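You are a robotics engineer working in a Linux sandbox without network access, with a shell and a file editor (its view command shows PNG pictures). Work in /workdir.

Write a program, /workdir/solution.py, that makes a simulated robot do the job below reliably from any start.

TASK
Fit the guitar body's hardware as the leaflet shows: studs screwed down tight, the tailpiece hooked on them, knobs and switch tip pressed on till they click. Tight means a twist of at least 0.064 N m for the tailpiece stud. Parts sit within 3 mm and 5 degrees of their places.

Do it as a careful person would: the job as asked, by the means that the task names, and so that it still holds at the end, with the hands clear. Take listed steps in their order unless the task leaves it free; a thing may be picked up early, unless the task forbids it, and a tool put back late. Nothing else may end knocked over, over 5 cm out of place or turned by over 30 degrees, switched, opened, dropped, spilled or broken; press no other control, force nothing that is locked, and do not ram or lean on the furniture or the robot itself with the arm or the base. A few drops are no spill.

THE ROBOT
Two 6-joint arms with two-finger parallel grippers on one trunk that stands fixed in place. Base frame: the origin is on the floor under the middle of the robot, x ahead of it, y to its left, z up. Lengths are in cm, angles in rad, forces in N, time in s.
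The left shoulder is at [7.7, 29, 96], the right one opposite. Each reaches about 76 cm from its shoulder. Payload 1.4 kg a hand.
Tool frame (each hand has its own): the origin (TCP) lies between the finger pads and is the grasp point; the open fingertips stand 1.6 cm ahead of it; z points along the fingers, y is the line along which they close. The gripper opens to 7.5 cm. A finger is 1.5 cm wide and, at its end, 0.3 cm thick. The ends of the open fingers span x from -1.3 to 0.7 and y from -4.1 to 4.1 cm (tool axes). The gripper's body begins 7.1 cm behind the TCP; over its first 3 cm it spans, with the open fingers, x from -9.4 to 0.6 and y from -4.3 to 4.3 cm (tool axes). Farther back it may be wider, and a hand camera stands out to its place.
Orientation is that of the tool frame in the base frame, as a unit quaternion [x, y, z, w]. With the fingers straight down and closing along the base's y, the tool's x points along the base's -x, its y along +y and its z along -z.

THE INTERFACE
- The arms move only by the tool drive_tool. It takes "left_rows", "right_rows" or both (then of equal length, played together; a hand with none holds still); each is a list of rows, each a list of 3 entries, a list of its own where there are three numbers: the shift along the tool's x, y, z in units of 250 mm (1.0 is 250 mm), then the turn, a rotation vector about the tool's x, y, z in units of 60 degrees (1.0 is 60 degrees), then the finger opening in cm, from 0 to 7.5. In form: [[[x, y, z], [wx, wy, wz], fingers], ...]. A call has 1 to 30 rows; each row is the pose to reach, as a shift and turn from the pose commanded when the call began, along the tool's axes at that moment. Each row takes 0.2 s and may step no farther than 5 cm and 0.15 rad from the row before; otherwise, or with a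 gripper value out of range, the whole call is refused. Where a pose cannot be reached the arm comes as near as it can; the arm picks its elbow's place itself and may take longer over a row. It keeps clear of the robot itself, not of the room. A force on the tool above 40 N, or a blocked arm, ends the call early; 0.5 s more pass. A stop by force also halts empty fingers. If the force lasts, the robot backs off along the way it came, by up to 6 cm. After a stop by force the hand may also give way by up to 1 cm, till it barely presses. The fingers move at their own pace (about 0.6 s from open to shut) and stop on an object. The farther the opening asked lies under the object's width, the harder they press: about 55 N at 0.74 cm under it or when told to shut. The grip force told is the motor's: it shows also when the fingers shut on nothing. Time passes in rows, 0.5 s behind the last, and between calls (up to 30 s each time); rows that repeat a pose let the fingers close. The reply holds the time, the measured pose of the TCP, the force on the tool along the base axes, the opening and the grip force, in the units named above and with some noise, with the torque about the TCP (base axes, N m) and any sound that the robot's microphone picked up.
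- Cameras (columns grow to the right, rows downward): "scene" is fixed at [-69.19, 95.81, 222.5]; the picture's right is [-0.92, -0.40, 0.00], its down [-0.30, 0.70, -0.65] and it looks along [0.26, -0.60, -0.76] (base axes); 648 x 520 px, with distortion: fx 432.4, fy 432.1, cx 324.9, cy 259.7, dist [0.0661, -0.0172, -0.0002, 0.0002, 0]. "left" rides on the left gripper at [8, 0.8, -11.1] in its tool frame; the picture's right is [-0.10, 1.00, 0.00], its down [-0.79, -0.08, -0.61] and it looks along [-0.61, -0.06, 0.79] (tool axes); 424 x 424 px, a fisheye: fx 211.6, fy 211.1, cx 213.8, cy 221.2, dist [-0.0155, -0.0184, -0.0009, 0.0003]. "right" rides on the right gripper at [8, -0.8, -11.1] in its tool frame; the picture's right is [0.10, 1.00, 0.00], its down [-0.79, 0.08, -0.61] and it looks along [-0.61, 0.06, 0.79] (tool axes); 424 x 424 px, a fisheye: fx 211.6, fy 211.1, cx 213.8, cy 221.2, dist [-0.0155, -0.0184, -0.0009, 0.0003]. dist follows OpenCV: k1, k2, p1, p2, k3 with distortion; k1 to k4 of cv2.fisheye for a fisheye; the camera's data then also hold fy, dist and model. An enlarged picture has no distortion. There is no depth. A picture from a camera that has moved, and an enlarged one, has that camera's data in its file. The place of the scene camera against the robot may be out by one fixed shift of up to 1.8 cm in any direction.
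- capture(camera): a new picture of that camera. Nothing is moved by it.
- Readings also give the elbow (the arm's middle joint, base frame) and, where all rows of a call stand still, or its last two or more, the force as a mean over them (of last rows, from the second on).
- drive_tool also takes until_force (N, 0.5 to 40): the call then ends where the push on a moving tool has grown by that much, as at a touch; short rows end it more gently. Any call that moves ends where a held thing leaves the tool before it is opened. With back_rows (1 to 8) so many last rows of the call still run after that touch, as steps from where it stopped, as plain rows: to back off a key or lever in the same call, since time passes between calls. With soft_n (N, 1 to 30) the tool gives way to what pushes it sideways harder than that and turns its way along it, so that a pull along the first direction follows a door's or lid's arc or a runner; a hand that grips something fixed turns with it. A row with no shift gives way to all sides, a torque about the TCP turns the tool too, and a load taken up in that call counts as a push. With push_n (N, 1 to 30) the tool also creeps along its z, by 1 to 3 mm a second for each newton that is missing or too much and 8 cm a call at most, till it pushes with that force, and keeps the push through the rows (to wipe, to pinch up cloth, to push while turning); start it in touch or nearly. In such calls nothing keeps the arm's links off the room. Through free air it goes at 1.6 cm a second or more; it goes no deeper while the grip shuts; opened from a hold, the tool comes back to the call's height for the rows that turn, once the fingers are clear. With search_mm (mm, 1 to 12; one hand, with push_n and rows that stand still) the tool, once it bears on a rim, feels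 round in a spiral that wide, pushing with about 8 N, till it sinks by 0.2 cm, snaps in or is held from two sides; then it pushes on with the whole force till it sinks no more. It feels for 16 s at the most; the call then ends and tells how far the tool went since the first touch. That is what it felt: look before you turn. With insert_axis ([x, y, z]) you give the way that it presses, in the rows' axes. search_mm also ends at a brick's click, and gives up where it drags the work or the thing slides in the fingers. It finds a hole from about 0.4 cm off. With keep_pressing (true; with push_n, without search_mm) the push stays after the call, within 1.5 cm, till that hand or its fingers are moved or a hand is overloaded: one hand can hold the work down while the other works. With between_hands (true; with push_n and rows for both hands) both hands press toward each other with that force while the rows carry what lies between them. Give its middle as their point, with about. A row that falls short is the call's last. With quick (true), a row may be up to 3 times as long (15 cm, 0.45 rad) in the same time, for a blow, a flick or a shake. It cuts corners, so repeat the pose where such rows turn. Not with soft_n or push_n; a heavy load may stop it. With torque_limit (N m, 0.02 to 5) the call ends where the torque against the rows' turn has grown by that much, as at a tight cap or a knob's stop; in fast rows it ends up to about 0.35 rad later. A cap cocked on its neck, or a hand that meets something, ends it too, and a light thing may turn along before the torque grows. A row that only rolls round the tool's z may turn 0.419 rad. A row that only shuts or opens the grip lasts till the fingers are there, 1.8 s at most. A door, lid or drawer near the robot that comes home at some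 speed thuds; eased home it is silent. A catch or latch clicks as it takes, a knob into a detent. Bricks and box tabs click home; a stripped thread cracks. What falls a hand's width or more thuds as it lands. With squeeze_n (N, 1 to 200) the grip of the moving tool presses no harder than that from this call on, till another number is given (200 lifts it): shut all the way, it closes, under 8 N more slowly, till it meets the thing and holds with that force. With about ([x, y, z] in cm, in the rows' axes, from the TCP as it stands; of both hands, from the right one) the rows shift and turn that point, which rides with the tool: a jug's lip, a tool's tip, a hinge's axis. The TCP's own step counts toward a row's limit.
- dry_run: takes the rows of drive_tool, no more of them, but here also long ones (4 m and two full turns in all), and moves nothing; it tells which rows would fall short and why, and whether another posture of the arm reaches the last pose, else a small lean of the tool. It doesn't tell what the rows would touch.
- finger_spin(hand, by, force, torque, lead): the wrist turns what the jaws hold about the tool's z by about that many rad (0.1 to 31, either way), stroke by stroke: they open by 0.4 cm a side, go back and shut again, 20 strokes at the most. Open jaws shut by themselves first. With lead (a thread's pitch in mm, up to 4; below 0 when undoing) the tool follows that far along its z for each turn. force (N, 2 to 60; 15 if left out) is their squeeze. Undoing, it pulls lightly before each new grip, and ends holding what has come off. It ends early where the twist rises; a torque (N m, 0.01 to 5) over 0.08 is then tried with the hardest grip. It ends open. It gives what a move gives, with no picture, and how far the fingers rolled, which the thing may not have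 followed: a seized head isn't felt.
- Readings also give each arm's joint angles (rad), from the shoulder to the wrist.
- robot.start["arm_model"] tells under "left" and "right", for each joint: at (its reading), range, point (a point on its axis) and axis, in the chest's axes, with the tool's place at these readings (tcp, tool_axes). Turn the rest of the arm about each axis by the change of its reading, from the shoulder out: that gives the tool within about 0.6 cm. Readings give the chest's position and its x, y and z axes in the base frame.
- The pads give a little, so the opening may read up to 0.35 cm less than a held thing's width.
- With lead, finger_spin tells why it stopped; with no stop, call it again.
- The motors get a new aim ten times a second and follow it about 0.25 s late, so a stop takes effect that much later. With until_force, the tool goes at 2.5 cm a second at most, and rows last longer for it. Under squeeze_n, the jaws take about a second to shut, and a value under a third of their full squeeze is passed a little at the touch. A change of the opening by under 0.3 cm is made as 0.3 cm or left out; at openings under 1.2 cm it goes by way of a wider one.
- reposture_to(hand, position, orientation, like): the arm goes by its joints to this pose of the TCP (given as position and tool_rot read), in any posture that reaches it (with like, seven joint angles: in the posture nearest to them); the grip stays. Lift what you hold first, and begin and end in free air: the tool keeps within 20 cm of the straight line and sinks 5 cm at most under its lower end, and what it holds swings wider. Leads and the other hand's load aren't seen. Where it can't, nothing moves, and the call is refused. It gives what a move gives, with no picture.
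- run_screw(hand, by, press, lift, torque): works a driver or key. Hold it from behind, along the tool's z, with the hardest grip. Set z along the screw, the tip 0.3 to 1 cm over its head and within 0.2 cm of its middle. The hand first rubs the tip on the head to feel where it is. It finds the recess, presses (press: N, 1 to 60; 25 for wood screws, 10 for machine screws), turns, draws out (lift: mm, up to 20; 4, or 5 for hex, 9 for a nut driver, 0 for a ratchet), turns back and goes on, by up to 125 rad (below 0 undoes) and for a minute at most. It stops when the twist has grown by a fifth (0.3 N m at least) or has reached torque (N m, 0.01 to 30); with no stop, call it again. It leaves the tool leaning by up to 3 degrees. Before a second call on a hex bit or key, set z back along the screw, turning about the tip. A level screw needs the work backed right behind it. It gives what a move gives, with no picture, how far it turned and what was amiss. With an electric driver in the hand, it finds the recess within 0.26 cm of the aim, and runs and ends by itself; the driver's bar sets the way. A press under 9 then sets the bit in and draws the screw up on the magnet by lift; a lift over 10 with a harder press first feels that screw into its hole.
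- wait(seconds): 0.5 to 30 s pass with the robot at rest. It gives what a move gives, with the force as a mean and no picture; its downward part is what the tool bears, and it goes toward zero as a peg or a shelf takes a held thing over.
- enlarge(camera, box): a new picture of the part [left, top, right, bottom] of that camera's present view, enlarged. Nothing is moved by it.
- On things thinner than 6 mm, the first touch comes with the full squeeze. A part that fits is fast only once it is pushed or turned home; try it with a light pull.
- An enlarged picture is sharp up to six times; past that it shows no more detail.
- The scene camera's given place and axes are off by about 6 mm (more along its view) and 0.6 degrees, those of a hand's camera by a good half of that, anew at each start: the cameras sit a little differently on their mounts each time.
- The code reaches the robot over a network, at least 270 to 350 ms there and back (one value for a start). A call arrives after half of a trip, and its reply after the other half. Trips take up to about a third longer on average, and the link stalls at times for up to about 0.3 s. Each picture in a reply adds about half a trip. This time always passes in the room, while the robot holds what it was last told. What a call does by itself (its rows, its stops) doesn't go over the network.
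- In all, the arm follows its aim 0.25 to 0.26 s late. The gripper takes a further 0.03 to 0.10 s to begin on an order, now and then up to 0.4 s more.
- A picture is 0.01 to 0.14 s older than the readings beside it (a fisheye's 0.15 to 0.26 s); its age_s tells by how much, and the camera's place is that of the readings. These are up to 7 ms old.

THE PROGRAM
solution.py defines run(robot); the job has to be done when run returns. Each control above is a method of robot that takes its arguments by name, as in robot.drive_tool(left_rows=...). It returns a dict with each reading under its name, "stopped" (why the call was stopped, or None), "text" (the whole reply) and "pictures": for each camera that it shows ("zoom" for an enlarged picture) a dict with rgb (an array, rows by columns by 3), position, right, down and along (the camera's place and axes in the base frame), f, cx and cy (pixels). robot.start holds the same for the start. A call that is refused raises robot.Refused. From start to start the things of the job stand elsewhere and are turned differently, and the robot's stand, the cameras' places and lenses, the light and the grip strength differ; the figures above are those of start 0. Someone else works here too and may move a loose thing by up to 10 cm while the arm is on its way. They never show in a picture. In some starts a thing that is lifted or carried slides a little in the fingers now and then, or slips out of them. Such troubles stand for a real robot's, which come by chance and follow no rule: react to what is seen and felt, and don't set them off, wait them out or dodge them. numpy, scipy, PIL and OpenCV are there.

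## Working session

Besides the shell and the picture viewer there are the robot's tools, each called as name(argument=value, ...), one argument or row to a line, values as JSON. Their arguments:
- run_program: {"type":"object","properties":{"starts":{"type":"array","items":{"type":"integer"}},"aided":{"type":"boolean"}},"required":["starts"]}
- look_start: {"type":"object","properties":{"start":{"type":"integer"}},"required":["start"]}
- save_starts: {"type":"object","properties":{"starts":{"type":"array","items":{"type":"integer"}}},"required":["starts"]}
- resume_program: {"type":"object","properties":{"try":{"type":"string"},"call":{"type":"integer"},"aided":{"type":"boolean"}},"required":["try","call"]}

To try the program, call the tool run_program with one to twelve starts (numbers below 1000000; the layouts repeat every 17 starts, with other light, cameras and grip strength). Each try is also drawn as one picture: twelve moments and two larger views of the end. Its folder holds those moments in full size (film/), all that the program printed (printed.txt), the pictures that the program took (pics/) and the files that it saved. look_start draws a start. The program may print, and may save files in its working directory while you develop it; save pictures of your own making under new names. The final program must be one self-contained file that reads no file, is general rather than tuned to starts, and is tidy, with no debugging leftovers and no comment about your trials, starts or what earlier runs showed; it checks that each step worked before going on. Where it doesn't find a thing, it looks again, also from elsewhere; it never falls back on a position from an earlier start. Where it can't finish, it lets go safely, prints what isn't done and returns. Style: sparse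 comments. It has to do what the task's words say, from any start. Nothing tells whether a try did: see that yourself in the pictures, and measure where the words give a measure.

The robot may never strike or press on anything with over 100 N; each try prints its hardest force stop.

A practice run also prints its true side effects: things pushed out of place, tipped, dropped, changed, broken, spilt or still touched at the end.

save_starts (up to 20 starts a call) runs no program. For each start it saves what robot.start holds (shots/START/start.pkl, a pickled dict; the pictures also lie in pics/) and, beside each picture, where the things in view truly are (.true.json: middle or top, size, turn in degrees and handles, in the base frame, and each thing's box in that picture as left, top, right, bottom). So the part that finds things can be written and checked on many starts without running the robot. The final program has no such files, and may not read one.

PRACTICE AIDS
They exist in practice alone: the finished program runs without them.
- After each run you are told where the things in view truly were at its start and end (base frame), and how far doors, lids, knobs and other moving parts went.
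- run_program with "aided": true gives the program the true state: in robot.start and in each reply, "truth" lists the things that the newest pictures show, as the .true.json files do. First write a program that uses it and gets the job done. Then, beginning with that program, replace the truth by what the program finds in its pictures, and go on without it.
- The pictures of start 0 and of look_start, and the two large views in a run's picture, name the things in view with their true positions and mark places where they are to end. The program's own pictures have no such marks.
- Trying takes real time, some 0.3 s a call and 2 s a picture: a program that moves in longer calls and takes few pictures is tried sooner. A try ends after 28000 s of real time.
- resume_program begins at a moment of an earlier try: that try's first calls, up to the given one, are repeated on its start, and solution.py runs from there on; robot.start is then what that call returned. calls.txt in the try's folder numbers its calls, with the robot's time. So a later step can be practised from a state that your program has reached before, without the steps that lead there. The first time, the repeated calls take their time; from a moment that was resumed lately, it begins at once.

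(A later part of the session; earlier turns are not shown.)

View /workdir/dev/m.png

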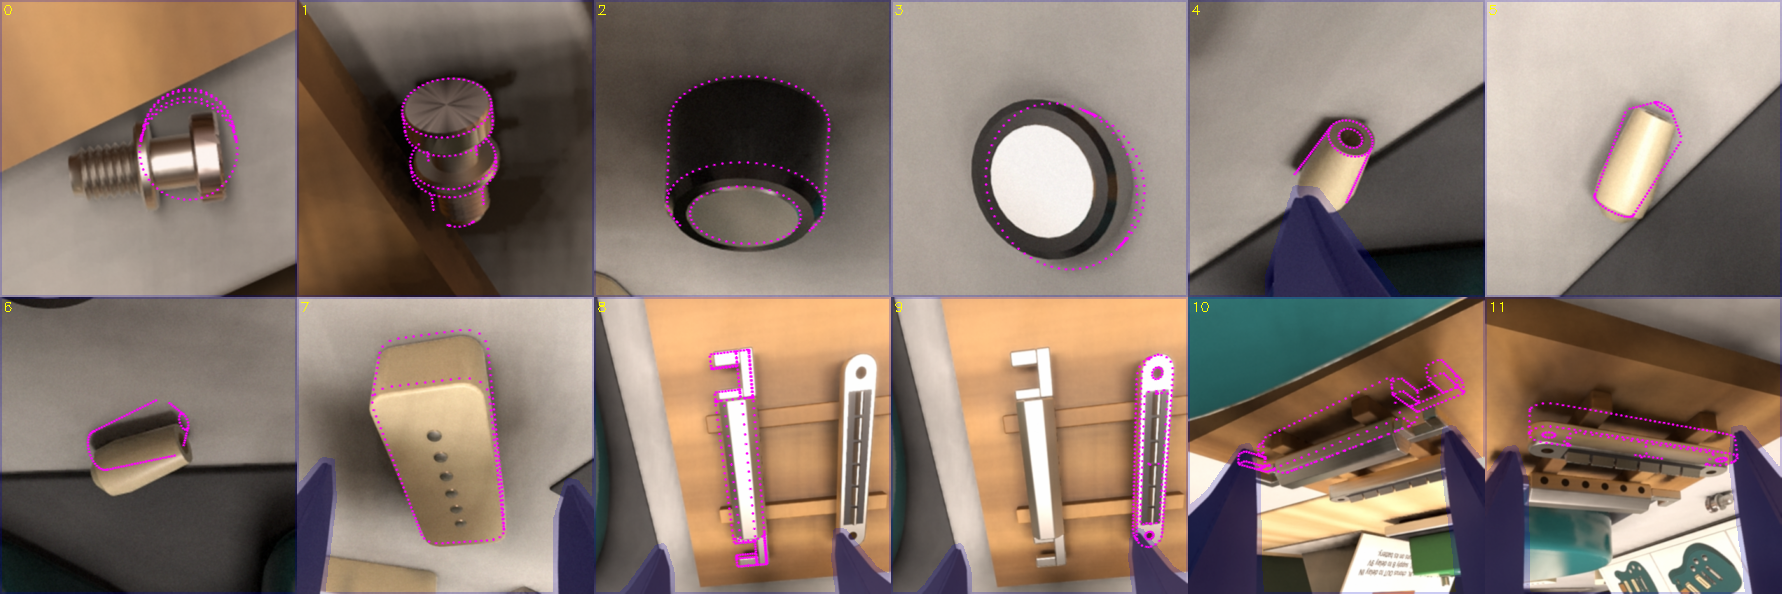

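```bash
cd /workdir; ls; ls src dev; wc -l src/* dev/hz.py; cat src/a_geom.py src/b_shape.py src/c_body.py
```

```text
dev
pics
runs
shots
solution.py
src
start0
tab.py
dev:
S.py
a2.py
a3.py
ba.py
ba2.pkl
ba2.py
ba3.pkl
ba3.py
ba4.py
ba4_15.pkl
ba4_2.pkl
ba5.py
build.py
db.py
det.pkl
det.py
e1.py
e10.py
e2.py
e3.py
e4.py
e5.py
e6.py
e7.py
e8.py
e9.py
fing.py
fr.npy
hz.py
ke.py
ke2.py
kin.py
lib0.py
lib1.py
m.png
m2.png
mkol.py
mont.py
mt.py
ol.py
outline.npy
pf.py
plot.py
side.py
t1.py
views.pkl
vis0.py

src:
a_geom.py
b_shape.py
c_body.py
d_shot.py
e_chain.py
f_arm.py
g_sight.py
h_parts.py
   82 src/a_geom.py
  128 src/b_shape.py
   53 src/c_body.py
  161 src/d_shot.py
  116 src/e_chain.py
  165 src/f_arm.py
   99 src/g_sight.py
   81 src/h_parts.py
   77 dev/hz.py
  962 total
"""Fits the hardware of a guitar body with two soft arms and their hand cameras.

Everything is planned in the body's frame (cm): z is up and zero on the body's top face,
y runs from the neck to the tail.
"""
import copy

import cv2
import numpy as np
from scipy.interpolate import CubicSpline
from scipy.spatial.transform import Rotation

inv, norm = np.linalg.inv, np.linalg.norm
X, Y, Z = np.eye(3)
DOWN = np.diag([-1.0, 1.0, -1.0])


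class Trouble(Exception):
    """A step went wrong and may be tried again."""


# ---------------------------------------------------------------- geometry

def rot(v):
    return cv2.Rodrigues(np.asarray(v, float))[0]


def turn(axis, degrees):
    return rot(np.radians(degrees) * axis)


def log(R):
    return Rotation.from_matrix(R).as_rotvec()


def unit(v):
    v = np.asarray(v, float)
    return v / np.maximum(norm(v, axis=-1, keepdims=True), 1e-12)


def pose(p=(0, 0, 0), R=np.eye(3)):
    T = np.eye(4)
    T[:3, :3], T[:3, 3] = R, p
    return T


def apply(T, P):
    return np.asarray(P, float) @ T[:3, :3].T + T[:3, 3]


def moved(T, x, pivot=None):
    """T shifted by x[:3] and turned by x[3:] about the pivot, both in outer axes."""
    c = T[:3, 3] if pivot is None else pivot
    R = rot(x[3:])
    return pose(c + R @ (T[:3, 3] - c) + x[:3], R @ T[:3, :3])


def gap(A, B):
    """The shift and turn that take pose A to pose B."""
    return np.r_[B[:3, 3] - A[:3, 3], log(B[:3, :3] @ A[:3, :3].T)]


def swing(a, b):
    """The smallest rotation that takes direction a to direction b."""
    c = np.cross(a, b)
    if norm(c) < 1e-9:
        return np.eye(3) if np.dot(a, b) > 0 else rot(np.pi * unit(np.cross(a, [1, 2, 3])))
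    return rot(unit(c) * np.arctan2(norm(c), np.dot(a, b)))


def angle(a, b):
    return np.degrees(np.arccos(np.clip(unit(a) @ unit(b), -1, 1)))


def heading(v):
    return np.degrees(np.arctan2(v[1], v[0]))


def level(degrees):
    return turn(Z, degrees) @ X


# ---------------------------------------------------------------- shapes
# edges(eye) gives the visible edge samples of a shape as an array of (point, tangent, outward).

def ring(r, z, n):
    a = (np.arange(n) + 0.5) * 2 * np.pi / n
    out = np.c_[np.cos(a), np.sin(a), 0 * a]
    return np.stack([r * out + z * Z, np.cross(Z, out), out], 1)


def stroke(a, b, out, step):
    a, b = np.asarray(a, float), np.asarray(b, float)
    n = max(1, round(norm(b - a) / step))
    points = a + (b - a) * ((np.arange(n) + 0.5) / n)[:, None]
    return np.stack([points, np.tile(unit(b - a), (n, 1)), np.tile(out, (n, 1))], 1)


def loop(corners, z, step):
    """Samples along a polygon that runs anticlockwise."""
    c = np.c_[corners, np.full(len(corners), z)]
    return np.vstack([stroke(a, b, unit(np.cross(b - a, Z)), step) for a, b in zip(c, np.roll(c, -1, 0))])


def rounded(length, width, r, n=4):
    a = np.concatenate([(k + np.linspace(0, 1, n + 1 if r else 1)) * np.pi / 2 for k in range(4)])
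    centres = np.repeat([[1, 1], [-1, 1], [-1, -1], [1, -1]], len(a) // 4, 0) * [length / 2 - r, width / 2 - r]
    points = centres + r * np.c_[np.cos(a), np.sin(a)]
    return points[norm(points - np.roll(points, 1, 0), axis=1) > 1e-6]


class Solid:
    def unhidden(self, samples, eye):
        steps = np.geomspace(0.03, self.span, 24)[:, None]
        points = samples[:, None, 0] + unit(eye - samples[:, 0])[:, None] * steps
        return samples[~self.inside(points).any(1)]

    def edges(self, eye):
        return self.unhidden(self.all_edges(eye), eye)


class Lathe(Solid):
    """A solid of revolution about z; the profile is a list of (radius, z) with rising z."""

    def __init__(self, profile, rims, step=0.12):
        self.r, self.z = np.array(profile, float).T
        self.step = step
        self.rims = np.vstack([ring(r, z, max(8, round(2 * np.pi * r / step))) for r, z in rims])
        self.rims[:, 2] += np.sign(self.rims[:, :1, 2] - self.z.mean()) * Z
        self.span = np.hypot(2 * self.r.max(), np.ptp(self.z))
        self.points = np.vstack([ring(r, z, 16)[:, 0] for r, z in profile])

    def inside(self, P):
        return (norm(P[..., :2], axis=-1) < np.interp(P[..., 2], self.z, self.r, 0, 0) - 0.005)

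    def all_edges(self, eye):
        found = [self.rims]
        for r0, z0, r1, z1 in zip(self.r, self.z, self.r[1:], self.z[1:]):
            if z1 - z0 > 0.08:
                cos = (r0 + (r1 - r0) / (z1 - z0) * (eye[2] - z0)) / (norm(eye[:2]) + 1e-9)
                for side in (-1, 1) if abs(cos) < 0.95 else ():
                    out = level(heading(eye) + side * np.degrees(np.arccos(cos)))
                    found.append(stroke(r0 * out + z0 * Z, r1 * out + z1 * Z, out, self.step))
        return np.vstack(found)


class Prism(Solid):
    """A convex polygon drawn up from z0 to z1."""

    def __init__(self, corners, z0, z1, step=0.3, foot=True):
        corners = np.asarray(corners, float)
        self.z0, self.z1 = z0, z1
        self.rims = np.vstack([loop(corners, z, step) + [[0, 0, 0], [0, 0, 0], [0, 0, up]]
                               for z, up in ((z1, 1), (z0, -1))[:1 + foot]])
        self.corners, self.step = corners, step
        self.normals = unit((np.roll(corners, -1, 0) - corners) @ [[0, -1], [1, 0]])
        self.limits = (self.normals * corners).sum(1)
        self.points = np.vstack([np.c_[corners, np.full(len(corners), z)] for z in (z0, z1)])
        self.span = norm(np.ptp(self.points, axis=0))

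    def inside(self, P):
        within = (P[..., :2] @ self.normals.T < self.limits - 0.005).all(-1)
        return within & (P[..., 2] > self.z0 + 0.005) & (P[..., 2] < self.z1 - 0.005)

    def all_edges(self, eye):
        front = self.normals @ eye[:2] > self.limits
        sides = [stroke(np.r_[self.corners[i], self.z0], np.r_[self.corners[i], self.z1],
                        np.r_[self.normals[i] + self.normals[i - 1], 0], self.step)
                 for i in np.flatnonzero(front != np.roll(front, 1))]
        return np.vstack([self.rims] + sides)


class Group(Solid):
    def __init__(self, *solids, marks=np.zeros((0, 3, 3))):
        self.solids, self.marks = solids, marks
        self.points = np.vstack([s.points for s in solids])
        self.span = norm(np.ptp(self.points, axis=0))

    def inside(self, P):
        return np.any([s.inside(P) for s in self.solids], 0)

    def all_edges(self, eye):
        return np.vstack([s.all_edges(eye) for s in self.solids] + [self.marks])


class Placed(Solid):
    def __init__(self, solid, T):
        self.solid, self.T, self.back = solid, T, inv(T)
        self.points, self.span = apply(T, solid.points), solid.span

    def inside(self, P):
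        return self.solid.inside(apply(self.back, P))

    def all_edges(self, eye):
        return carried(self.T, self.solid.all_edges(apply(self.back, eye)))


def block(low, high, step=0.15):
    centre, size = np.add(low, high) / 2, np.abs(np.subtract(high, low))
    return Prism(rounded(size[0], size[1], 0) + centre[:2], low[2], high[2], step)


def carried(T, samples):
    return samples @ T[:3, :3].T + [T[:3, 3], [0, 0, 0], [0, 0, 0]]


def shifted(samples, at):
    return samples + [np.r_[at, 0][:3], [0, 0, 0], [0, 0, 0]]


# ---------------------------------------------------------------- the guitar body

TABLE, MAT = -4.4, -4.2
CAVITIES = np.array([[0, -9.22], [0, -0.40]])
POSTS = np.array([[-3.715, 4.216], [3.715, 4.216]])
BUSHINGS = np.array([[4.113, 8.828], [-4.113, 8.828]])
POTS = np.array([[-9.44, 1.856], [-11.237, 7.423], [-9.63, 12.835]])
SWITCH = np.array([-9.022, -12.539])
OUTLINE = np.array([
#OUTLINE#
])

POST = Lathe([(0.8, 0.45), (0.8, 0.72), (0.2, 0.72), (0.2, 1.52), (0.1, 1.68)], [(0.8, 0.72)], 0.25)
BUSHING = Lathe([(0.625, 0), (0.625, 0.12)], [(0.625, 0.12), (0.42, 0.12)], 0.2)
POT = Group(Prism(ring(0.72, 0, 6)[:, 0, :2] @ turn(Z, 30)[:2, :2], 0, 0.3, 0.3, foot=False),
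            Lathe([(0.3, 0.3), (0.3, 1.52), (0.2, 1.65)], [(0.2, 1.65)], 0.25))
LEVER = Lathe([(0.8, 0), (0.8, 0.2), (0.5, 0.2), (0.5, 0.8), (0.175, 0.8), (0.175, 1.75), (0.1, 1.9)],
              [(0.8, 0.18), (0.48, 0.8)], 0.25)


class Body:
    def __init__(self):
        curve = CubicSpline(np.arange(len(OUTLINE)), np.c_[OUTLINE, np.zeros(len(OUTLINE))])
        t = np.arange(0, len(OUTLINE) - 1, 0.25)
        self.rim, self.along = curve(t), unit(curve(t, 1))
        self.out = np.cross(self.along, Z)
        self.fittings = [(at, shape) for places, shape in
                         ((POSTS, POST), (BUSHINGS, BUSHING), (POTS, POT), ([SWITCH], LEVER)) for at in places]
        self.cavities = [shifted(loop(rounded(8.71, 3.6, 0.72, 2), 0, 0.5), at) * [[1], [1], [-1]] for at in CAVITIES]
        self.mat = loop(rounded(32, 40, 0), MAT, 1.2)
        self.plan = np.zeros((400, 480), np.uint8)
        cv2.fillPoly(self.plan, [np.round(self.rim[:, 1::-1] * 10 + [240, 200]).astype(np.int32)], 1)

    def covers(self, P):
        i = np.clip(np.round(P[..., :2] * 10 + [200, 240]).astype(int), 0, [399, 479])
        return self.plan[i[..., 0], i[..., 1]] > 0

    def outline(self, eye, radius=0.45):
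        """The skyline of the rounded top edge, where the wall faces away from the eye."""
        view = self.rim - radius * (self.out + Z) - eye
        away = (view * self.out).sum(1)
        normal = unit(self.out * -view[:, 2:] + Z * away[:, None])
        samples = np.stack([view + eye + radius * normal, self.along, normal], 1)
        return samples[(away > 0.5) & ~self.covers(self.rim + unit(view * [1, 1, 0]) * 1.5)]

    def edges(self, eye):
        toward = eye - self.mat[:, 0]
        rise = np.linspace(0.3, -MAT + 0.6, 6)[:, None, None] / toward[:, 2:]
        mat = self.mat[~self.covers(self.mat[:, 0] + toward * rise).any(0)]
        fittings = [shifted(shape.edges(eye - np.r_[at, 0]), at) for at, shape in self.fittings]
        return np.vstack([self.outline(eye), mat] + self.cavities + fittings)
```

```bash
cd /workdir; cat src/d_shot.py src/e_chain.py
```

```text
# ---------------------------------------------------------------- pictures

def sample(image, u):
    u = np.asarray(u, np.float32)
    flat = u.reshape(-1, 2)
    flat = np.pad(flat, ((0, -len(flat) % 256 or 256), (0, 0))).reshape(-1, 256, 2)
    values = cv2.remap(image, flat, None, cv2.INTER_LINEAR, borderMode=cv2.BORDER_REPLICATE)
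    return values.reshape((-1,) + image.shape[2:])[:u.size // 2].reshape(u.shape[:-1] + image.shape[2:])


class Shot:
    """A picture and the pose T of the camera that took it."""

    def __init__(self, picture, T):
        self.T = T
        self.k = np.array(picture['dist']) if picture.get('model') == 'fisheye' else None
        self.f = np.array([picture['f'], picture.get('fy', picture['f'])])
        self.c = np.array([picture['cx'], picture['cy']]) - (0 if self.k is None else 0.5)
        self.rgb = cv2.GaussianBlur(picture['rgb'].astype(np.float32), (0, 0), 0.8)
        self.size = np.array(self.rgb.shape[1::-1])
        self.seen = np.zeros(self.rgb.shape[:2], np.float32)
        self.seen[3:-3, 3:-3] = 1
        if self.k is not None:
            self.seen *= norm(self.pixels() - self.c, axis=-1) < 0.93 * self.f[0]

    @property
    def eye(self):
        return self.T[:3, 3]

    def pixels(self):
        return np.stack(np.meshgrid(np.arange(self.size[0]), np.arange(self.size[1])), -1)

    def project(self, P):
        C = (np.asarray(P, float) - self.eye) @ self.T[:3, :3]
        if self.k is None:
            return C[..., :2] / np.maximum(C[..., 2:], 0.05) * self.f + self.c
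        r = norm(C[..., :2], axis=-1, keepdims=True) + 1e-9
        t = np.minimum(np.arctan2(r, C[..., 2:]), 1.6)
        return C[..., :2] / r * t * np.polyval(np.r_[self.k[::-1], 1], t * t) * self.f + self.c

    def ray(self, u):
        x = (np.asarray(u, float) - self.c) / self.f
        r = t = norm(x, axis=-1, keepdims=True) + 1e-9
        if self.k is None:
            t = np.arctan(r)
        else:
            for _ in range(6):
                t = np.minimum(r / np.polyval(np.r_[self.k[::-1], 1], t * t), 1.6)
        return np.concatenate([x / r * np.sin(t), np.cos(t)], -1) @ self.T[:3, :3].T

    def on_level(self, u, z):
        d = self.ray(u)
        return self.eye + d * (z - self.eye[2]) / np.minimum(d[..., 2:], -0.02)

    def scale(self, P):
        """Pixels per cm at a point."""
        across = unit(np.cross(P - self.eye, self.T[:3, 1]))
        return norm(self.project(P + 0.01 * across) - self.project(P), axis=-1) * 100

    def shows(self, P):
        return sample(self.seen, self.project(P)) > 0.99

    def block(self, points, margin=2):
        """Marks the convex hull of some points as hidden."""
        points = np.asarray(points, float)
        if self.k is not None:
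            step = np.linspace(0, 1, 5)[:, None, None, None]
            few = points[::1 + len(points) // 24]
            points = np.vstack([points, (few * step + few[:, None] * (1 - step)).reshape(-1, 3)])
        points = points[(points - self.eye) @ self.T[:3, 2] > 0.5]
        if len(points) > 2:
            hull = cv2.convexHull(np.round(np.clip(self.project(points), -9000, 9000)).astype(np.int32))
            cv2.fillConvexPoly(self.seen, hull, 0)
            cv2.polylines(self.seen, [hull], True, 0, 2 * int(margin) + 1)

    def patch(self, P, span, px):
        """A pinhole view about a point, span cm wide at px pixels a cm."""
        n, ahead = int(span * px), unit(P - self.eye)
        view = copy.copy(self)
        view.T = pose(self.eye, swing(self.T[:3, 2], ahead) @ self.T[:3, :3])
        view.k, view.f, view.c, view.size = None, np.full(2, px * norm(P - self.eye)), np.full(2, n / 2), np.array([n, n])
        u = self.project(self.eye + view.ray(view.pixels()))
        blur = 0.4 * self.scale(P) / px
        view.rgb = sample(cv2.GaussianBlur(self.rgb, (0, 0), blur) if blur > 0.6 else self.rgb, u)
        view.seen = sample(self.seen, u)
        return view

    def teal(self):
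        r, g = self.rgb[..., 0], self.rgb[..., 1]
        return 250 * np.clip((g - r) / (g + r + 25), -0.02, 0.2)


def match(samples, shot, reach, channel=None):
    """Seeks an edge across each sample. With a channel, it must fall toward the outside."""
    P = samples[:, 0]
    u = shot.project(P)
    along = unit(shot.project(P + 0.01 * samples[:, 1]) - u)
    n = along[:, ::-1] * [1, -1]
    n *= np.where((n * (shot.project(P + 0.01 * samples[:, 2]) - u)).sum(1) < 0, -1, 1)[:, None]
    offset = np.arange(-np.ceil(reach) - 1.5, np.ceil(reach) + 1.6, 0.5)
    line = u[:, None] + n[:, None] * offset[:, None]
    image = shot.rgb if channel is None else channel
    profile = sum(sample(image, line + k * along[:, None]) for k in (-1.2, 0, 1.2)) / 3
    rise = profile[:, 2:] - profile[:, :-2]
    if channel is None:
        strength = 100 * norm(rise, axis=2) / (40 + profile[:, 1:-1].mean(2))
    else:
        strength = -rise
    a, b, c, offset = strength[:, :-2], strength[:, 1:-1], strength[:, 2:], offset[2:-2]
    clear = sample(shot.seen, line[:, 2:-2]) > 0.99
    peak = (b >= a) & (b > c) & (b > 3.5) & clear
    score = peak * np.sqrt(np.clip(b, 0, 25)) * np.exp(-0.5 * (offset / (0.7 * reach)) ** 2)
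    i, k = np.arange(len(u)), score.argmax(1)
    a, b, c = a[i, k], b[i, k], c[i, k]
    shift = offset[k] + np.clip(0.25 * (a - c) / np.minimum(a - 2 * b + c, -1e-6), -0.25, 0.25)
    return u + n * shift[:, None], n, (score[i, k] > 0) * np.minimum(b / 10, 1), clear[:, len(offset) // 2]


class Fit:
    """Moves a shape's pose T until its edges lie on those of the pictures.

    The prior is a covariance (or six deviations) of the shift and of the turn about the pivot.
    """

    def __init__(self, shape, T, shots, prior, reaches, pivot=None, channel=None, mean=None):
        pivot = T[:3, 3] if pivot is None else pivot
        prior = np.asarray(prior, float)
        stiff = inv(np.diag(prior ** 2) if prior.ndim == 1 else prior)
        channels = [channel(shot) if channel else None for shot in shots]
        mean = T if mean is None else mean
        x, self.T = np.r_[apply(T @ inv(mean), pivot) - pivot, gap(mean, T)[3:]], T
        for reach in reaches:
            found, self.count = [], 0
            for shot, image in zip(shots, channels):
                local = shape.edges(apply(inv(self.T), shot.eye))
                samples = carried(self.T, local)
                keep = shot.shows(samples[:, 0])
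                if keep.sum() > 2:
                    px = np.clip(reach * np.median(shot.scale(samples[keep, 0])), 1.5, 45)
                    u, n, weight, clear = match(samples[keep], shot, px, image)
                    found.append((shot, local[keep, 0], u, n, weight, max(px / 3, 0.6)))
                    self.count += clear.sum()
            self.hits = 0
            for _ in range(4):
                self.info, pull, self.hits = np.zeros((6, 6)), np.zeros(6), 0
                for shot, local, u, n, weight, sigma in found:
                    P = apply(self.T, local)
                    here = shot.project(P)
                    r = ((here - u) * n).sum(1)
                    G = ((shot.project(P + 0.01 * np.eye(3)[:, None]) - here) * n).sum(2).T * 100
                    J = np.c_[G, np.cross(P - pivot - x[:3], G)]
                    w = weight / (1 + (r / (1.5 * sigma)) ** 2) ** 2
                    self.hits += w.sum()
                    self.info += J.T * w @ J / sigma ** 2
                    pull += J.T @ (w * r) / sigma ** 2
                x = x - np.linalg.solve(self.info + stiff, pull + stiff @ x)
                self.T = moved(mean, x, pivot)
        self.x, self.stiff = x, stiff
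        self.support = self.hits / max(self.count, 12)


# ---------------------------------------------------------------- kinematics

JOINTS = [0, 1, 3, 4, 5, 6]


def lever(r):
    """Carries a shift and turn over to a point that lies r farther on."""
    M = np.eye(6)
    M[:3, 3:] = np.cross(np.eye(3), r).T
    return M


def frame(columns, p=(0, 0, 0)):
    return pose(p, Rotation.from_matrix(np.array(columns, float).T).as_matrix())


class Chain:
    """An arm as the robot itself reckons it."""

    MASSES = np.array([1.47, 0.98, 0.47, 0.4, 0.7])

    def __init__(self, model, chest):
        self.zero, self.range = np.array(model['at'])[JOINTS], np.array(model['range'])[JOINTS]
        self.points, self.axes = np.array(model['point'])[JOINTS] + chest, unit(model['axis'])[JOINTS]
        self.home = frame(model['tool_axes'], np.array(model['tcp']) + chest)

    def forward(self, q):
        """The tool's pose, its Jacobian and the torques of gravity."""
        R, t, axes, points = np.eye(3), np.zeros(3), np.zeros((6, 3)), np.zeros((6, 3))
        for i in range(6):
            axes[i], points[i] = R @ self.axes[i], R @ self.points[i] + t
            R = R @ rot(self.axes[i] * (q[i] - self.zero[i]))
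            t = points[i] - R @ self.points[i]
        T = pose(t, R) @ self.home
        centres = np.vstack([(points[1:-1] + points[2:]) / 2, points[5] + T[:3, :3] @ [1, 0, 3]])
        moments = np.cumsum((self.MASSES[:, None] * centres)[::-1], 0)[::-1]
        moments -= np.cumsum(self.MASSES[::-1])[::-1, None] * points[1:]
        gravity = np.r_[0, 0.0981 * (axes[1:, 1] * moments[:, 0] - axes[1:, 0] * moments[:, 1])]
        return T, np.vstack([np.cross(axes, T[:3, 3] - points).T, axes.T]), gravity

    def tool(self, q):
        return self.forward(q)[0]

    def allows(self, q, margin=0.05):
        return q is not None and (q > self.range[:, 0] + margin).all() and (q < self.range[:, 1] - margin).all()


class Calibration:
    """Learns from sightings of the body where the tool truly is at given joint readings.

    Unknown are the arm's base, its joints' offsets, their sag and backlash, and the tool's seat.
    """

    MEAN = np.r_[np.zeros(18), -0.002, -0.001, -0.0003, -0.0008, -0.001, -0.0008, np.zeros(6)]
    SPREAD = np.r_[3, 3, 0.8, 0.015, 0.015, 0.04, [0.04] * 6, 1e-6, 0.002, 0.004, 0.015, 0.02, 1e-6,
                   [0.001] * 6, [0.15] * 3, [0.008] * 3]
    NOISE = np.diag(np.r_[[0.05] * 3, [0.002] * 3] ** 2)

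    def __init__(self, chain, base):
        self.chain = chain
        self.restart(base)

    def restart(self, base):
        self.base, self.x, self.cov, self.sightings = base, self.MEAN.copy(), np.diag(self.SPREAD ** 2), []
        self.bias, self.bias_at = np.zeros(6), np.zeros(6)

    def model(self, q, way):
        x, gravity = self.x, self.chain.forward(q)[2]
        T, J, _ = self.chain.forward(q + x[6:12] + x[12:18] * gravity + x[18:24] * way)
        shoulder = apply(self.base, self.chain.points[1])
        base = moved(self.base, x[:6], shoulder)
        T = base @ T @ pose(x[24:27], rot(x[27:]))
        J = np.kron(np.eye(2), base[:3, :3]) @ J
        return T, J, np.hstack([lever(T[:3, 3] - shoulder - x[:3]), J, J * gravity, J * way, np.kron(np.eye(2), T[:3, :3])])

    def predict(self, q, way):
        """The model, with what it missed at the latest sighting if that was near."""
        T, J, _ = self.model(q, way)
        return moved(T, self.bias * np.exp(-(norm(q - self.bias_at) / 0.6) ** 2)), J

    def doubt(self, q, way):
        H = self.model(q, way)[2]
        return H @ self.cov @ H.T + 4 * self.NOISE

    def learn(self, q, way, T, info):
        weight = np.linalg.solve(np.eye(6) + info @ self.NOISE, info)
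        self.sightings = [s for s in self.sightings if norm(s[0] - q) > 0.08][-50:] + [(q, way, T, weight)]
        for _ in range(3 if len(self.sightings) < 6 else 1):
            A, b = np.diag(self.SPREAD ** -2), (self.MEAN - self.x) / self.SPREAD ** 2
            for at, moving, seen, W in self.sightings:
                guess, _, H = self.model(at, moving)
                r = gap(guess, seen)
                trust = 1 / (1 + r @ W @ r / 30) if len(self.sightings) > 5 else 1
                A, b = A + trust * H.T @ W @ H, b + trust * H.T @ W @ r
            self.cov = inv(A)
            self.x = self.x + self.cov @ b
        self.bias, self.bias_at = self.NOISE @ weight @ gap(self.model(q, way)[0], T), q

    def solve(self, T, q, way=0):
        for _ in range(25):
            guess, J = self.predict(q, way)
            step = np.linalg.lstsq(J, gap(guess, T), rcond=None)[0]
            q = q + step / max(1, abs(step).max() / 0.5)
            if abs(step).max() < 2e-5:
                return q
        return None

    def posture(self, T, margin=0.05):
        """Elbow-up joint angles for a pose, or None."""
        local = inv(self.base) @ T
        azimuth = heading(local[:3, 3] - self.chain.points[0])
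        roll = (heading(local[:3, 1]) - 90 - azimuth + 180) % 360 - 180
        q = self.solve(T, np.r_[np.radians(azimuth) * self.chain.axes[0, 2], 0.6, 1.6, 0.9, 1.57, np.radians(roll)])
        return q if self.chain.allows(q, margin) else None
```

```bash
cd /workdir; cat src/f_arm.py src/g_sight.py src/h_parts.py
```

```text
# ---------------------------------------------------------------- arms

SLACK = np.array([6, 25, 14, 13, 13, 13]) / 1000     # half of each joint's dead band
SAG = np.array([0, -4, -1, -1, 0, 0]) / 1000         # its middle
SUBSETS = [np.flatnonzero([k >> j & 1 for j in range(6)]) for k in range(1, 64)]


class Fingers:
    """The outline of the fingertips in the tool frame."""

    def __init__(self, width):
        self.half = width / 2

    def edges(self, eye):
        outer = np.vstack([stroke([0.62, 0.31, 1.3], [0.58, 0.72, -0.9], Y, 0.15),
                           stroke([0.59, 0.07, 1.57], [0.59, 0.25, 1.57], Z, 0.04)])
        inner = np.vstack([stroke([0.45, 0.014, 1.6], [-0.55, 0.014, 1.6], -Y, 0.2),
                           stroke([-1.1, 0.02, 1.15], [-3.4, 0.07, -1.9], -Y, 0.4)])
        return np.vstack([shifted(np.vstack([outer, inner]) if self.half - side * eye[1] > 0.5 else outer,
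                                  [0, self.half]) * [1, side, 1] for side in (-1, 1)])

    def hulls(self):
        levels = [(1.62, -0.8, 0.3), (-1.15, -3.0, 0.8), (-7.2, -9.4, 4.0)]
        rings = [np.array([(x, self.half + y, z) for x in (0.66, back) for y in (0, thick)]) for z, back, thick in levels]
        fingers = [np.vstack(rings[k:k + 2]) * [1, side, 1] for k in (0, 1) for side in (-1, 1)]
        return fingers + [np.array([(x, y, z) for x in (1.2, -9.4) for y in (-7, 7) for z in (-6.6, -16)])]


class Arm:
    def __init__(self, robot, side, base):
        self.robot, self.side, self.grip = robot, side, 7.5
        self.chain = Chain(robot.start['arm_model'][side], robot.start['chest position'])
        self.cal = Calibration(self.chain, base)
        self.q, self.way = np.array(robot.start[side + '_joint angles'])[JOINTS], np.zeros(6)
        self.read(robot.start)
        self.aim, self.edges = self.q.copy(), SAG + np.outer([-1, 1], SLACK)
        self.lens = robot.start['pictures'][side]
        self.mount = inv(self.chain.tool(self.q)) @ frame([self.lens[k] for k in ('right', 'down', 'along')],
                                                         self.lens['position'])

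    def read(self, reply):
        q = np.array(reply[self.side + '_joint angles'])[JOINTS]
        T, J, _ = self.chain.forward(q)
        q += J[:3].T @ np.linalg.solve(J[:3] @ J[:3].T + 800 * np.eye(3), reply[self.side + '_position'] - T[:3, 3])
        self.q = q
        self.force, self.width = np.array(reply[self.side + '_force']), reply[self.side + '_gripper_width']
        return reply

    @property
    def tool(self):
        return self.cal.predict(self.q, self.way)[0]

    @property
    def camera(self):
        return self.tool @ self.mount

    def send(self, aims, **options):
        """Commands a list of joint angles, in as many rows and calls as they need."""
        steps = [self.aim]
        for aim in aims:
            d = gap(self.chain.tool(steps[-1]), self.chain.tool(aim))
            steps += list(np.linspace(steps[-1], aim, int(max(norm(d[:3]) / 4.5, norm(d[3:]) / 0.135)) + 2)[1:])
        for first in range(1, len(steps), 30):
            origin = inv(self.chain.tool(self.aim))
            shifts = [origin @ self.chain.tool(aim) for aim in steps[first:first + 30]]
            rows = [[list(D[:3, 3] / 25), list(log(D[:3, :3]) * 3 / np.pi), self.grip] for D in shifts]
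            reply = self.read(self.robot.drive_tool(**{self.side + '_rows': rows}, **options))
            self.aim = steps[first:first + 30][-1]
            if reply['stopped']:
                self.aim = self.q + np.clip(self.aim - self.q, *self.edges)
                break
        return reply

    def follow(self, path, hold=2, **options):
        """Moves freely along joint angles, each joint led by its dead band, and eases off at the end."""
        start, last, way, aims = self.q, self.q, np.zeros(6), []
        for q in path:
            moving = abs(q - last) > 0.001
            turned = np.where(moving, np.sign(q - last), way)
            lead = np.where(turned > 0, self.edges[1], np.where(turned < 0, self.edges[0], self.aim - self.q))
            if (turned != way).any():
                aims.append(last + lead - turned * 0.3 * SLACK)
            way, last = turned, np.where(moving, q, last)
            aims.append(last + lead)
        self.way = np.where(way, way, self.way)
        reply = self.send(aims + aims[-1:] * hold + [aims[-1] - 0.5 * way * SLACK], **options)
        short = last - self.q
        if reply['stopped'] or abs(short).max() > 0.06:
            self.aim = self.q + np.clip(self.aim - self.q, *self.edges)
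            raise Trouble('the %s arm was held up (%s)' % (self.side, reply['stopped']))
        stuck = abs(self.q - start) < 0.0008
        change = np.where(stuck, way * 0.002 + short * 0.4, short * 0.4)
        self.edges += np.array([way < 0, way > 0]) * np.clip(change, -0.005, 0.005)
        self.edges = np.clip(self.edges, SAG + np.outer([-2, 0.1], SLACK), SAG + np.outer([-0.1, 2], SLACK))
        return reply

    def path(self, T, step=2.5):
        """Joint angles along a straight line."""
        here = self.tool
        d, path = gap(here, T), [self.q]
        for share in np.linspace(0, 1, int(max(norm(d[:3]), 28 * norm(d[3:])) / step) + 2)[1:]:
            q = self.cal.solve(moved(here, share * d), path[-1], self.way)
            if q is not None:
                q = self.cal.solve(moved(here, share * d), q, np.where(abs(q - self.q) > 0.004, np.sign(q - self.q), self.way))
            if not self.chain.allows(q, 0.02):
                raise Trouble('a pose is out of reach')
            path.append(q)
        return path[1:]

    def line(self, T, step=2.5, **options):
        return self.follow(self.path(T, step), **options)

    def swing(self, T):
        """Moves by the joints."""
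        q = self.cal.posture(T)
        if q is None:
            raise Trouble('a pose is out of reach')
        n = int(max(norm(T[:3, 3] - self.tool[:3, 3]) / 3.5, abs(q - self.q).max() / 0.1)) + 2
        return self.follow(np.linspace(self.q, q, n)[1:])

    def settle(self, T, within, point=(0, 0, 0), tries=12):
        """Nudges the joints that help most, until a point of the tool is in place.

        within holds the errors allowed: along x, y, z in cm, and about them in degrees.
        """
        within = np.r_[within[:3], np.radians(within[3:])]
        for _ in range(tries):
            here, J = self.cal.predict(self.q, self.way)
            scale = lever(here[:3, :3] @ point) / within[:, None]
            error, J = scale @ gap(here, T), scale @ J
            if norm(error) < 1:
                return True
            best = np.inf
            for joints in SUBSETS:
                A = J[:, joints]
                step = np.linalg.solve(A.T @ A + 100 * np.eye(len(joints)), A.T @ error)
                cost = norm(error - A @ step) ** 2 + norm(A * 0.0015) ** 2
                if cost < best and abs(step).min() > 0.0005:
                    best, change = cost, np.bincount(joints, step, 6)
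            if best == np.inf:
                return True
            lash = -self.cal.x[18:24] * (np.sign(change) - self.way) * (change != 0)
            self.follow([self.q + np.sign(change) * np.maximum(abs(change + lash), 0.0011)], hold=1)
        return False

    def jaws(self, width, **options):
        self.grip = width
        return self.send([self.aim] * 3, **options)

    def picture(self, at=None, span=3.0, fingers=True):
        """The whole view, or the part of it that is span cm wide about a point."""
        if at is None:
            picture = self.robot.capture(camera=self.side)['pictures'][self.side]
        else:
            whole = Shot(self.lens, self.camera)
            half = np.clip(whole.scale(at) * span / 2, 12, 130)
            u = np.clip(whole.project(at), half, whole.size - half)
            box = [int(round(v)) for v in np.r_[u - half, u + half]]
            picture = self.robot.enlarge(camera=self.side, box=box)['pictures']['zoom']
        shot = Shot(picture, self.camera)
        for hull in Fingers(self.width).hulls() if fingers else ():
            shot.block(apply(self.tool, hull), 3)
        return shot


# ---------------------------------------------------------------- finding the body

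class Skyline:
    def __init__(self, body):
        self.edges = body.outline


def grid(low, high, step, z):
    x, y = np.meshgrid(np.arange(low[0], high[0], step), np.arange(low[1], high[1], step), indexing='ij')
    return np.stack([x, y, np.full_like(x, z, float)], -1)


def body_in(shot, body):
    """Where the body's plan best covers the teal of a picture, and how much of it does."""
    P = grid(shot.eye[:2] - 60, shot.eye[:2] + 60, 0.6, 0)
    u = shot.project(P)
    dull = sample(shot.rgb, u).min(-1) < 215
    votes = (np.where(sample(shot.teal(), u) > 28, 1, -0.6 * dull) * shot.shows(P)).astype(np.float32)
    local, best = grid([-24, -24], [24.1, 24.1], 0.6, 0), (0, None)
    for yaw in range(-180, 180, 5):
        inside = body.covers(local @ turn(Z, yaw)).astype(np.float32)
        plan = 2 * inside - cv2.dilate(inside, np.ones((9, 9)))
        score = cv2.matchTemplate(votes, plan, cv2.TM_CCORR) / inside.sum()
        i, j = np.unravel_index(score.argmax(), score.shape)
        if score[i, j] > best[0]:
            best = score[i, j], pose(P[i + 40, j + 40], turn(Z, yaw))
    return best


class Bench:
    """Both arms and what they know of the body."""

    def __init__(self, robot):
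        self.robot, self.body, self.fitted = robot, Body(), []
        base = pose([-42, 0, -78.4])
        self.left, self.right = Arm(robot, 'left', base), Arm(robot, 'right', base)

    def cover(self, shot, arm):
        for shape, T in self.fitted:
            shot.block(apply(T, shape.points), 2)
        other = self.right if arm is self.left else self.left
        for hull in Fingers(other.width).hulls():
            shot.block(apply(other.tool, hull), 8)
        return shot

    def sight(self, arm, shots, least=0.35):
        """Corrects the arm's calibration, and the pictures' poses, by the body's edges in them."""
        tool, doubt = arm.tool, arm.cal.doubt(arm.q, arm.way)
        corners = np.vstack([lever(np.array([x, y, 0]) - tool[:3, 3])[:2] for x in (-9, 9) for y in (-12, 12)])
        reach = 2.5 * np.sqrt(np.diag(corners @ doubt @ corners.T).max())
        masked = [self.cover(copy.deepcopy(shot), arm) for shot in shots]
        T = np.eye(4)
        if reach > 0.9:
            T = Fit(Skyline(self.body), T, masked[:1], doubt, np.geomspace(min(reach, 4), 0.4, 5), tool[:3, 3], Shot.teal).T
        fit = Fit(self.body, T, masked, doubt, np.geomspace(np.clip(reach, 0.3, 0.7), 0.08, 4), tool[:3, 3], mean=np.eye(4))
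        self.last = fit, masked
        if fit.support < least:
            return False
        arm.cal.learn(arm.q, arm.way, inv(fit.T) @ tool, fit.info)
        for shot in shots:
            shot.T = arm.camera
        return True

    def find_body(self, arm):
        for x, y in ((37, 9), (31, 4), (43, 18), (26, -2), (30, 20)):
            try:
                arm.swing(arm.cal.base @ pose([x, y if arm is self.left else -y, 96], self.facing(arm)))
            except Trouble:
                continue
            shot = arm.picture()
            share, T = body_in(shot, self.body)
            if share > 0.3:
                for each in (self.left, self.right):
                    if each is arm or not each.cal.sightings:
                        each.cal.restart(inv(T) @ arm.cal.base if each is not arm else each.cal.base)
                arm.cal.restart(inv(T) @ arm.cal.base)
                shot.T = arm.camera
                if self.sight(arm, [shot]):
                    return
        raise Trouble('the body is not in sight')

    def facing(self, arm):
        return turn(Z, -35 if arm is self.left else 45) @ turn(Y, -4) @ DOWN

    def find_fingers(self, arm):
        """Finds where the camera truly sits on the hand."""
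        arm.jaws(7.5)
        tool = arm.tool
        shots = [arm.picture(apply(tool, [0, side * 3.9, 0.3]), 4.2, fingers=False) for side in (-1, 1)]
        fit = Fit(Fingers(arm.width), tool, shots, [0.5, 0.3, 0.6] + [0.005] * 3, np.geomspace(0.7, 0.03, 8),
                  arm.camera[:3, 3], lambda shot: -100 * np.log(shot.rgb[..., 1] + 10))
        self.last = fit, shots
        if fit.support > 0.5:
            arm.mount = inv(fit.T) @ tool @ arm.mount
            arm.cal.sightings = [(q, way, T @ inv(tool) @ fit.T, W) for q, way, T, W in arm.cal.sightings]
            arm.cal.learn(*arm.cal.sightings[-1])
        return fit.support > 0.5


# ---------------------------------------------------------------- the parts
# A part's frame has its origin in the middle of the end that goes down, and z up as fitted.

def tailpiece_shape():
    section = [(-0.85, 0), (0.85, 0), (0.85, 0.8), (0.36, 1.35), (-0.42, 1.35), (-0.85, 0.8)]
    ears = [block([side * x0, y0, 0.2], [side * x1, y1, 0.68]) for side in (-1, 1)
            for x0, x1, y0, y1 in ((3.28, 5.06, 0.29, 0.84), (3.28, 3.64, -0.84, 0.29), (4.56, 5.06, -0.84, 0.29))]
    creases = np.vstack([stroke([-3.28, y, z], [3.28, y, z], Z, 0.4) for y, z in section[3:5]])
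    return Group(Placed(Prism(section, -3.28, 3.28), frame([Y, Z, X])), *ears, marks=creases)


def bridge_shape():
    holes = [shifted(ring(0.215, 0.87, 12), [x, 0]) for x in POSTS[:, 0]]
    return Group(Prism(rounded(8.77, 1.35, 0.674), 0, 0.87, 0.2), block([-2.95, -0.2, 0.87], [2.95, 0.2, 1.15], 9),
                 marks=np.vstack(holes + [loop(rounded(6.1, 1.0, 0), 0.87, 0.3)]))


class Part:
    """A kind of part; rests lists its tilts at rest, each with the step of the headings to try."""

    def __init__(self, name, shape, width, rests, period=360):
        self.name, self.shape, self.width, self.period = name, shape, width, period
        self.round = isinstance(shape, Lathe)
        self.middle = (shape.points.min(0) + shape.points.max(0)) / 2
        self.rests = [turn(Z, yaw) @ turn(Y, tilt) for tilt, step in rests for yaw in range(0, period, step)]

    def resting(self, R, spot):
        """The pose with the middle over a spot of a level surface."""
        offsets = (self.shape.points - self.middle) @ R.T
        return pose(np.asarray(spot) - offsets[:, 2].min() * Z - R @ self.middle, R)

    def centre(self, T):
        return apply(T, self.middle)

    def floor(self, T):
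        return apply(T, self.shape.points)[:, 2].min()


PICKUP = Part('pickup', Prism(rounded(8.57, 3.48, 0.65, 3), 0, 2.23, 0.25), 3.48, [(0, 5)], 180)
STUD = Part('stud', Lathe([(0.32, 0), (0.4, 0.1), (0.4, 1.0), (0.65, 1.0), (0.65, 1.17), (0.37, 1.17), (0.37, 1.84),
                           (0.65, 1.84), (0.65, 2.2)],
                          [(0.32, 0), (0.65, 1.0), (0.65, 1.17), (0.65, 1.84), (0.65, 2.2)], 0.08),
            1.3, [(90, 10), (0, 360), (180, 360)])
TAILPIECE = Part('tailpiece', tailpiece_shape(), 1.7, [(0, 4)])
BRIDGE = Part('bridge', bridge_shape(), 1.35, [(0, 4)], 180)
KNOB = Part('knob', Lathe([(1.23, 0), (1.17, 1.42), (1.05, 1.57)], [(1.23, 0), (1.17, 1.42), (0.82, 1.59)]),
            2.4, [(0, 360), (180, 360), (92, 15), (37, 20)])
TIP = Part('switch tip', Lathe([(0.36, 0), (0.5, 1.47), (0.14, 1.8)], [(0.36, 0), (0.19, 0), (0.14, 1.8)], 0.06),
           0.95, [(84.5, 10), (0, 360)])


def edge_maps(shot):
    """How plain an edge each pixel shows, for eight directions of its normal."""
    gy, gx = np.gradient(200 * np.log(40 + shot.rgb), axis=(0, 1))
    a = np.arange(8) * np.pi / 8
    plain = np.array([np.minimum(norm(gx * c + gy * s, axis=2) / 14, 1) for c, s in zip(np.cos(a), np.sin(a))])
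    maps = (plain - 0.6 * np.roll(plain, 4, 0)) * shot.seen + 0.2 * (1 - shot.seen)
    return [cv2.dilate(m.astype(np.float32), np.ones((2, 2))) for m in maps]


def likely_poses(part, shot, spot, radius, count=3):
    """Slides the part's outline, in all its resting poses, over the picture near a spot of a surface."""
    px = np.clip(40 / part.shape.span, 7, 14)
    view = shot.patch(spot + 0.6 * Z, 2 * radius + 1.5 * part.shape.span + 1.5, px)
    maps, slide, found = edge_maps(view), int(radius * px), []
    maps = [np.pad(m, slide) for m in maps]
    for R in part.rests:
        T = part.resting(R, spot)
        samples = carried(T, part.shape.edges(apply(inv(T), view.eye)))
        u = view.project(samples[:, 0])
        along = view.project(samples[:, 0] + 0.01 * samples[:, 1]) - u
        bins = np.round(np.arctan2(along[:, 0], -along[:, 1]) * 8 / np.pi).astype(int) % 8
        cells = np.unique(np.c_[np.clip(np.round(u + 0.5), 0, view.size - 1).astype(int), bins], axis=0)
        score = sum(maps[k][y:y + 2 * slide + 1, x:x + 2 * slide + 1] for x, y, k in cells) / len(cells)
        j, i = np.unravel_index(score.argmax(), score.shape)
        centre = part.centre(T)
        shift = view.on_level(view.project(centre) + [i - slide, j - slide], centre[2]) - centre
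        found.append((score[j, i], pose(shift) @ T))
    return sorted(found, key=lambda f: -f[0])[:count]
```

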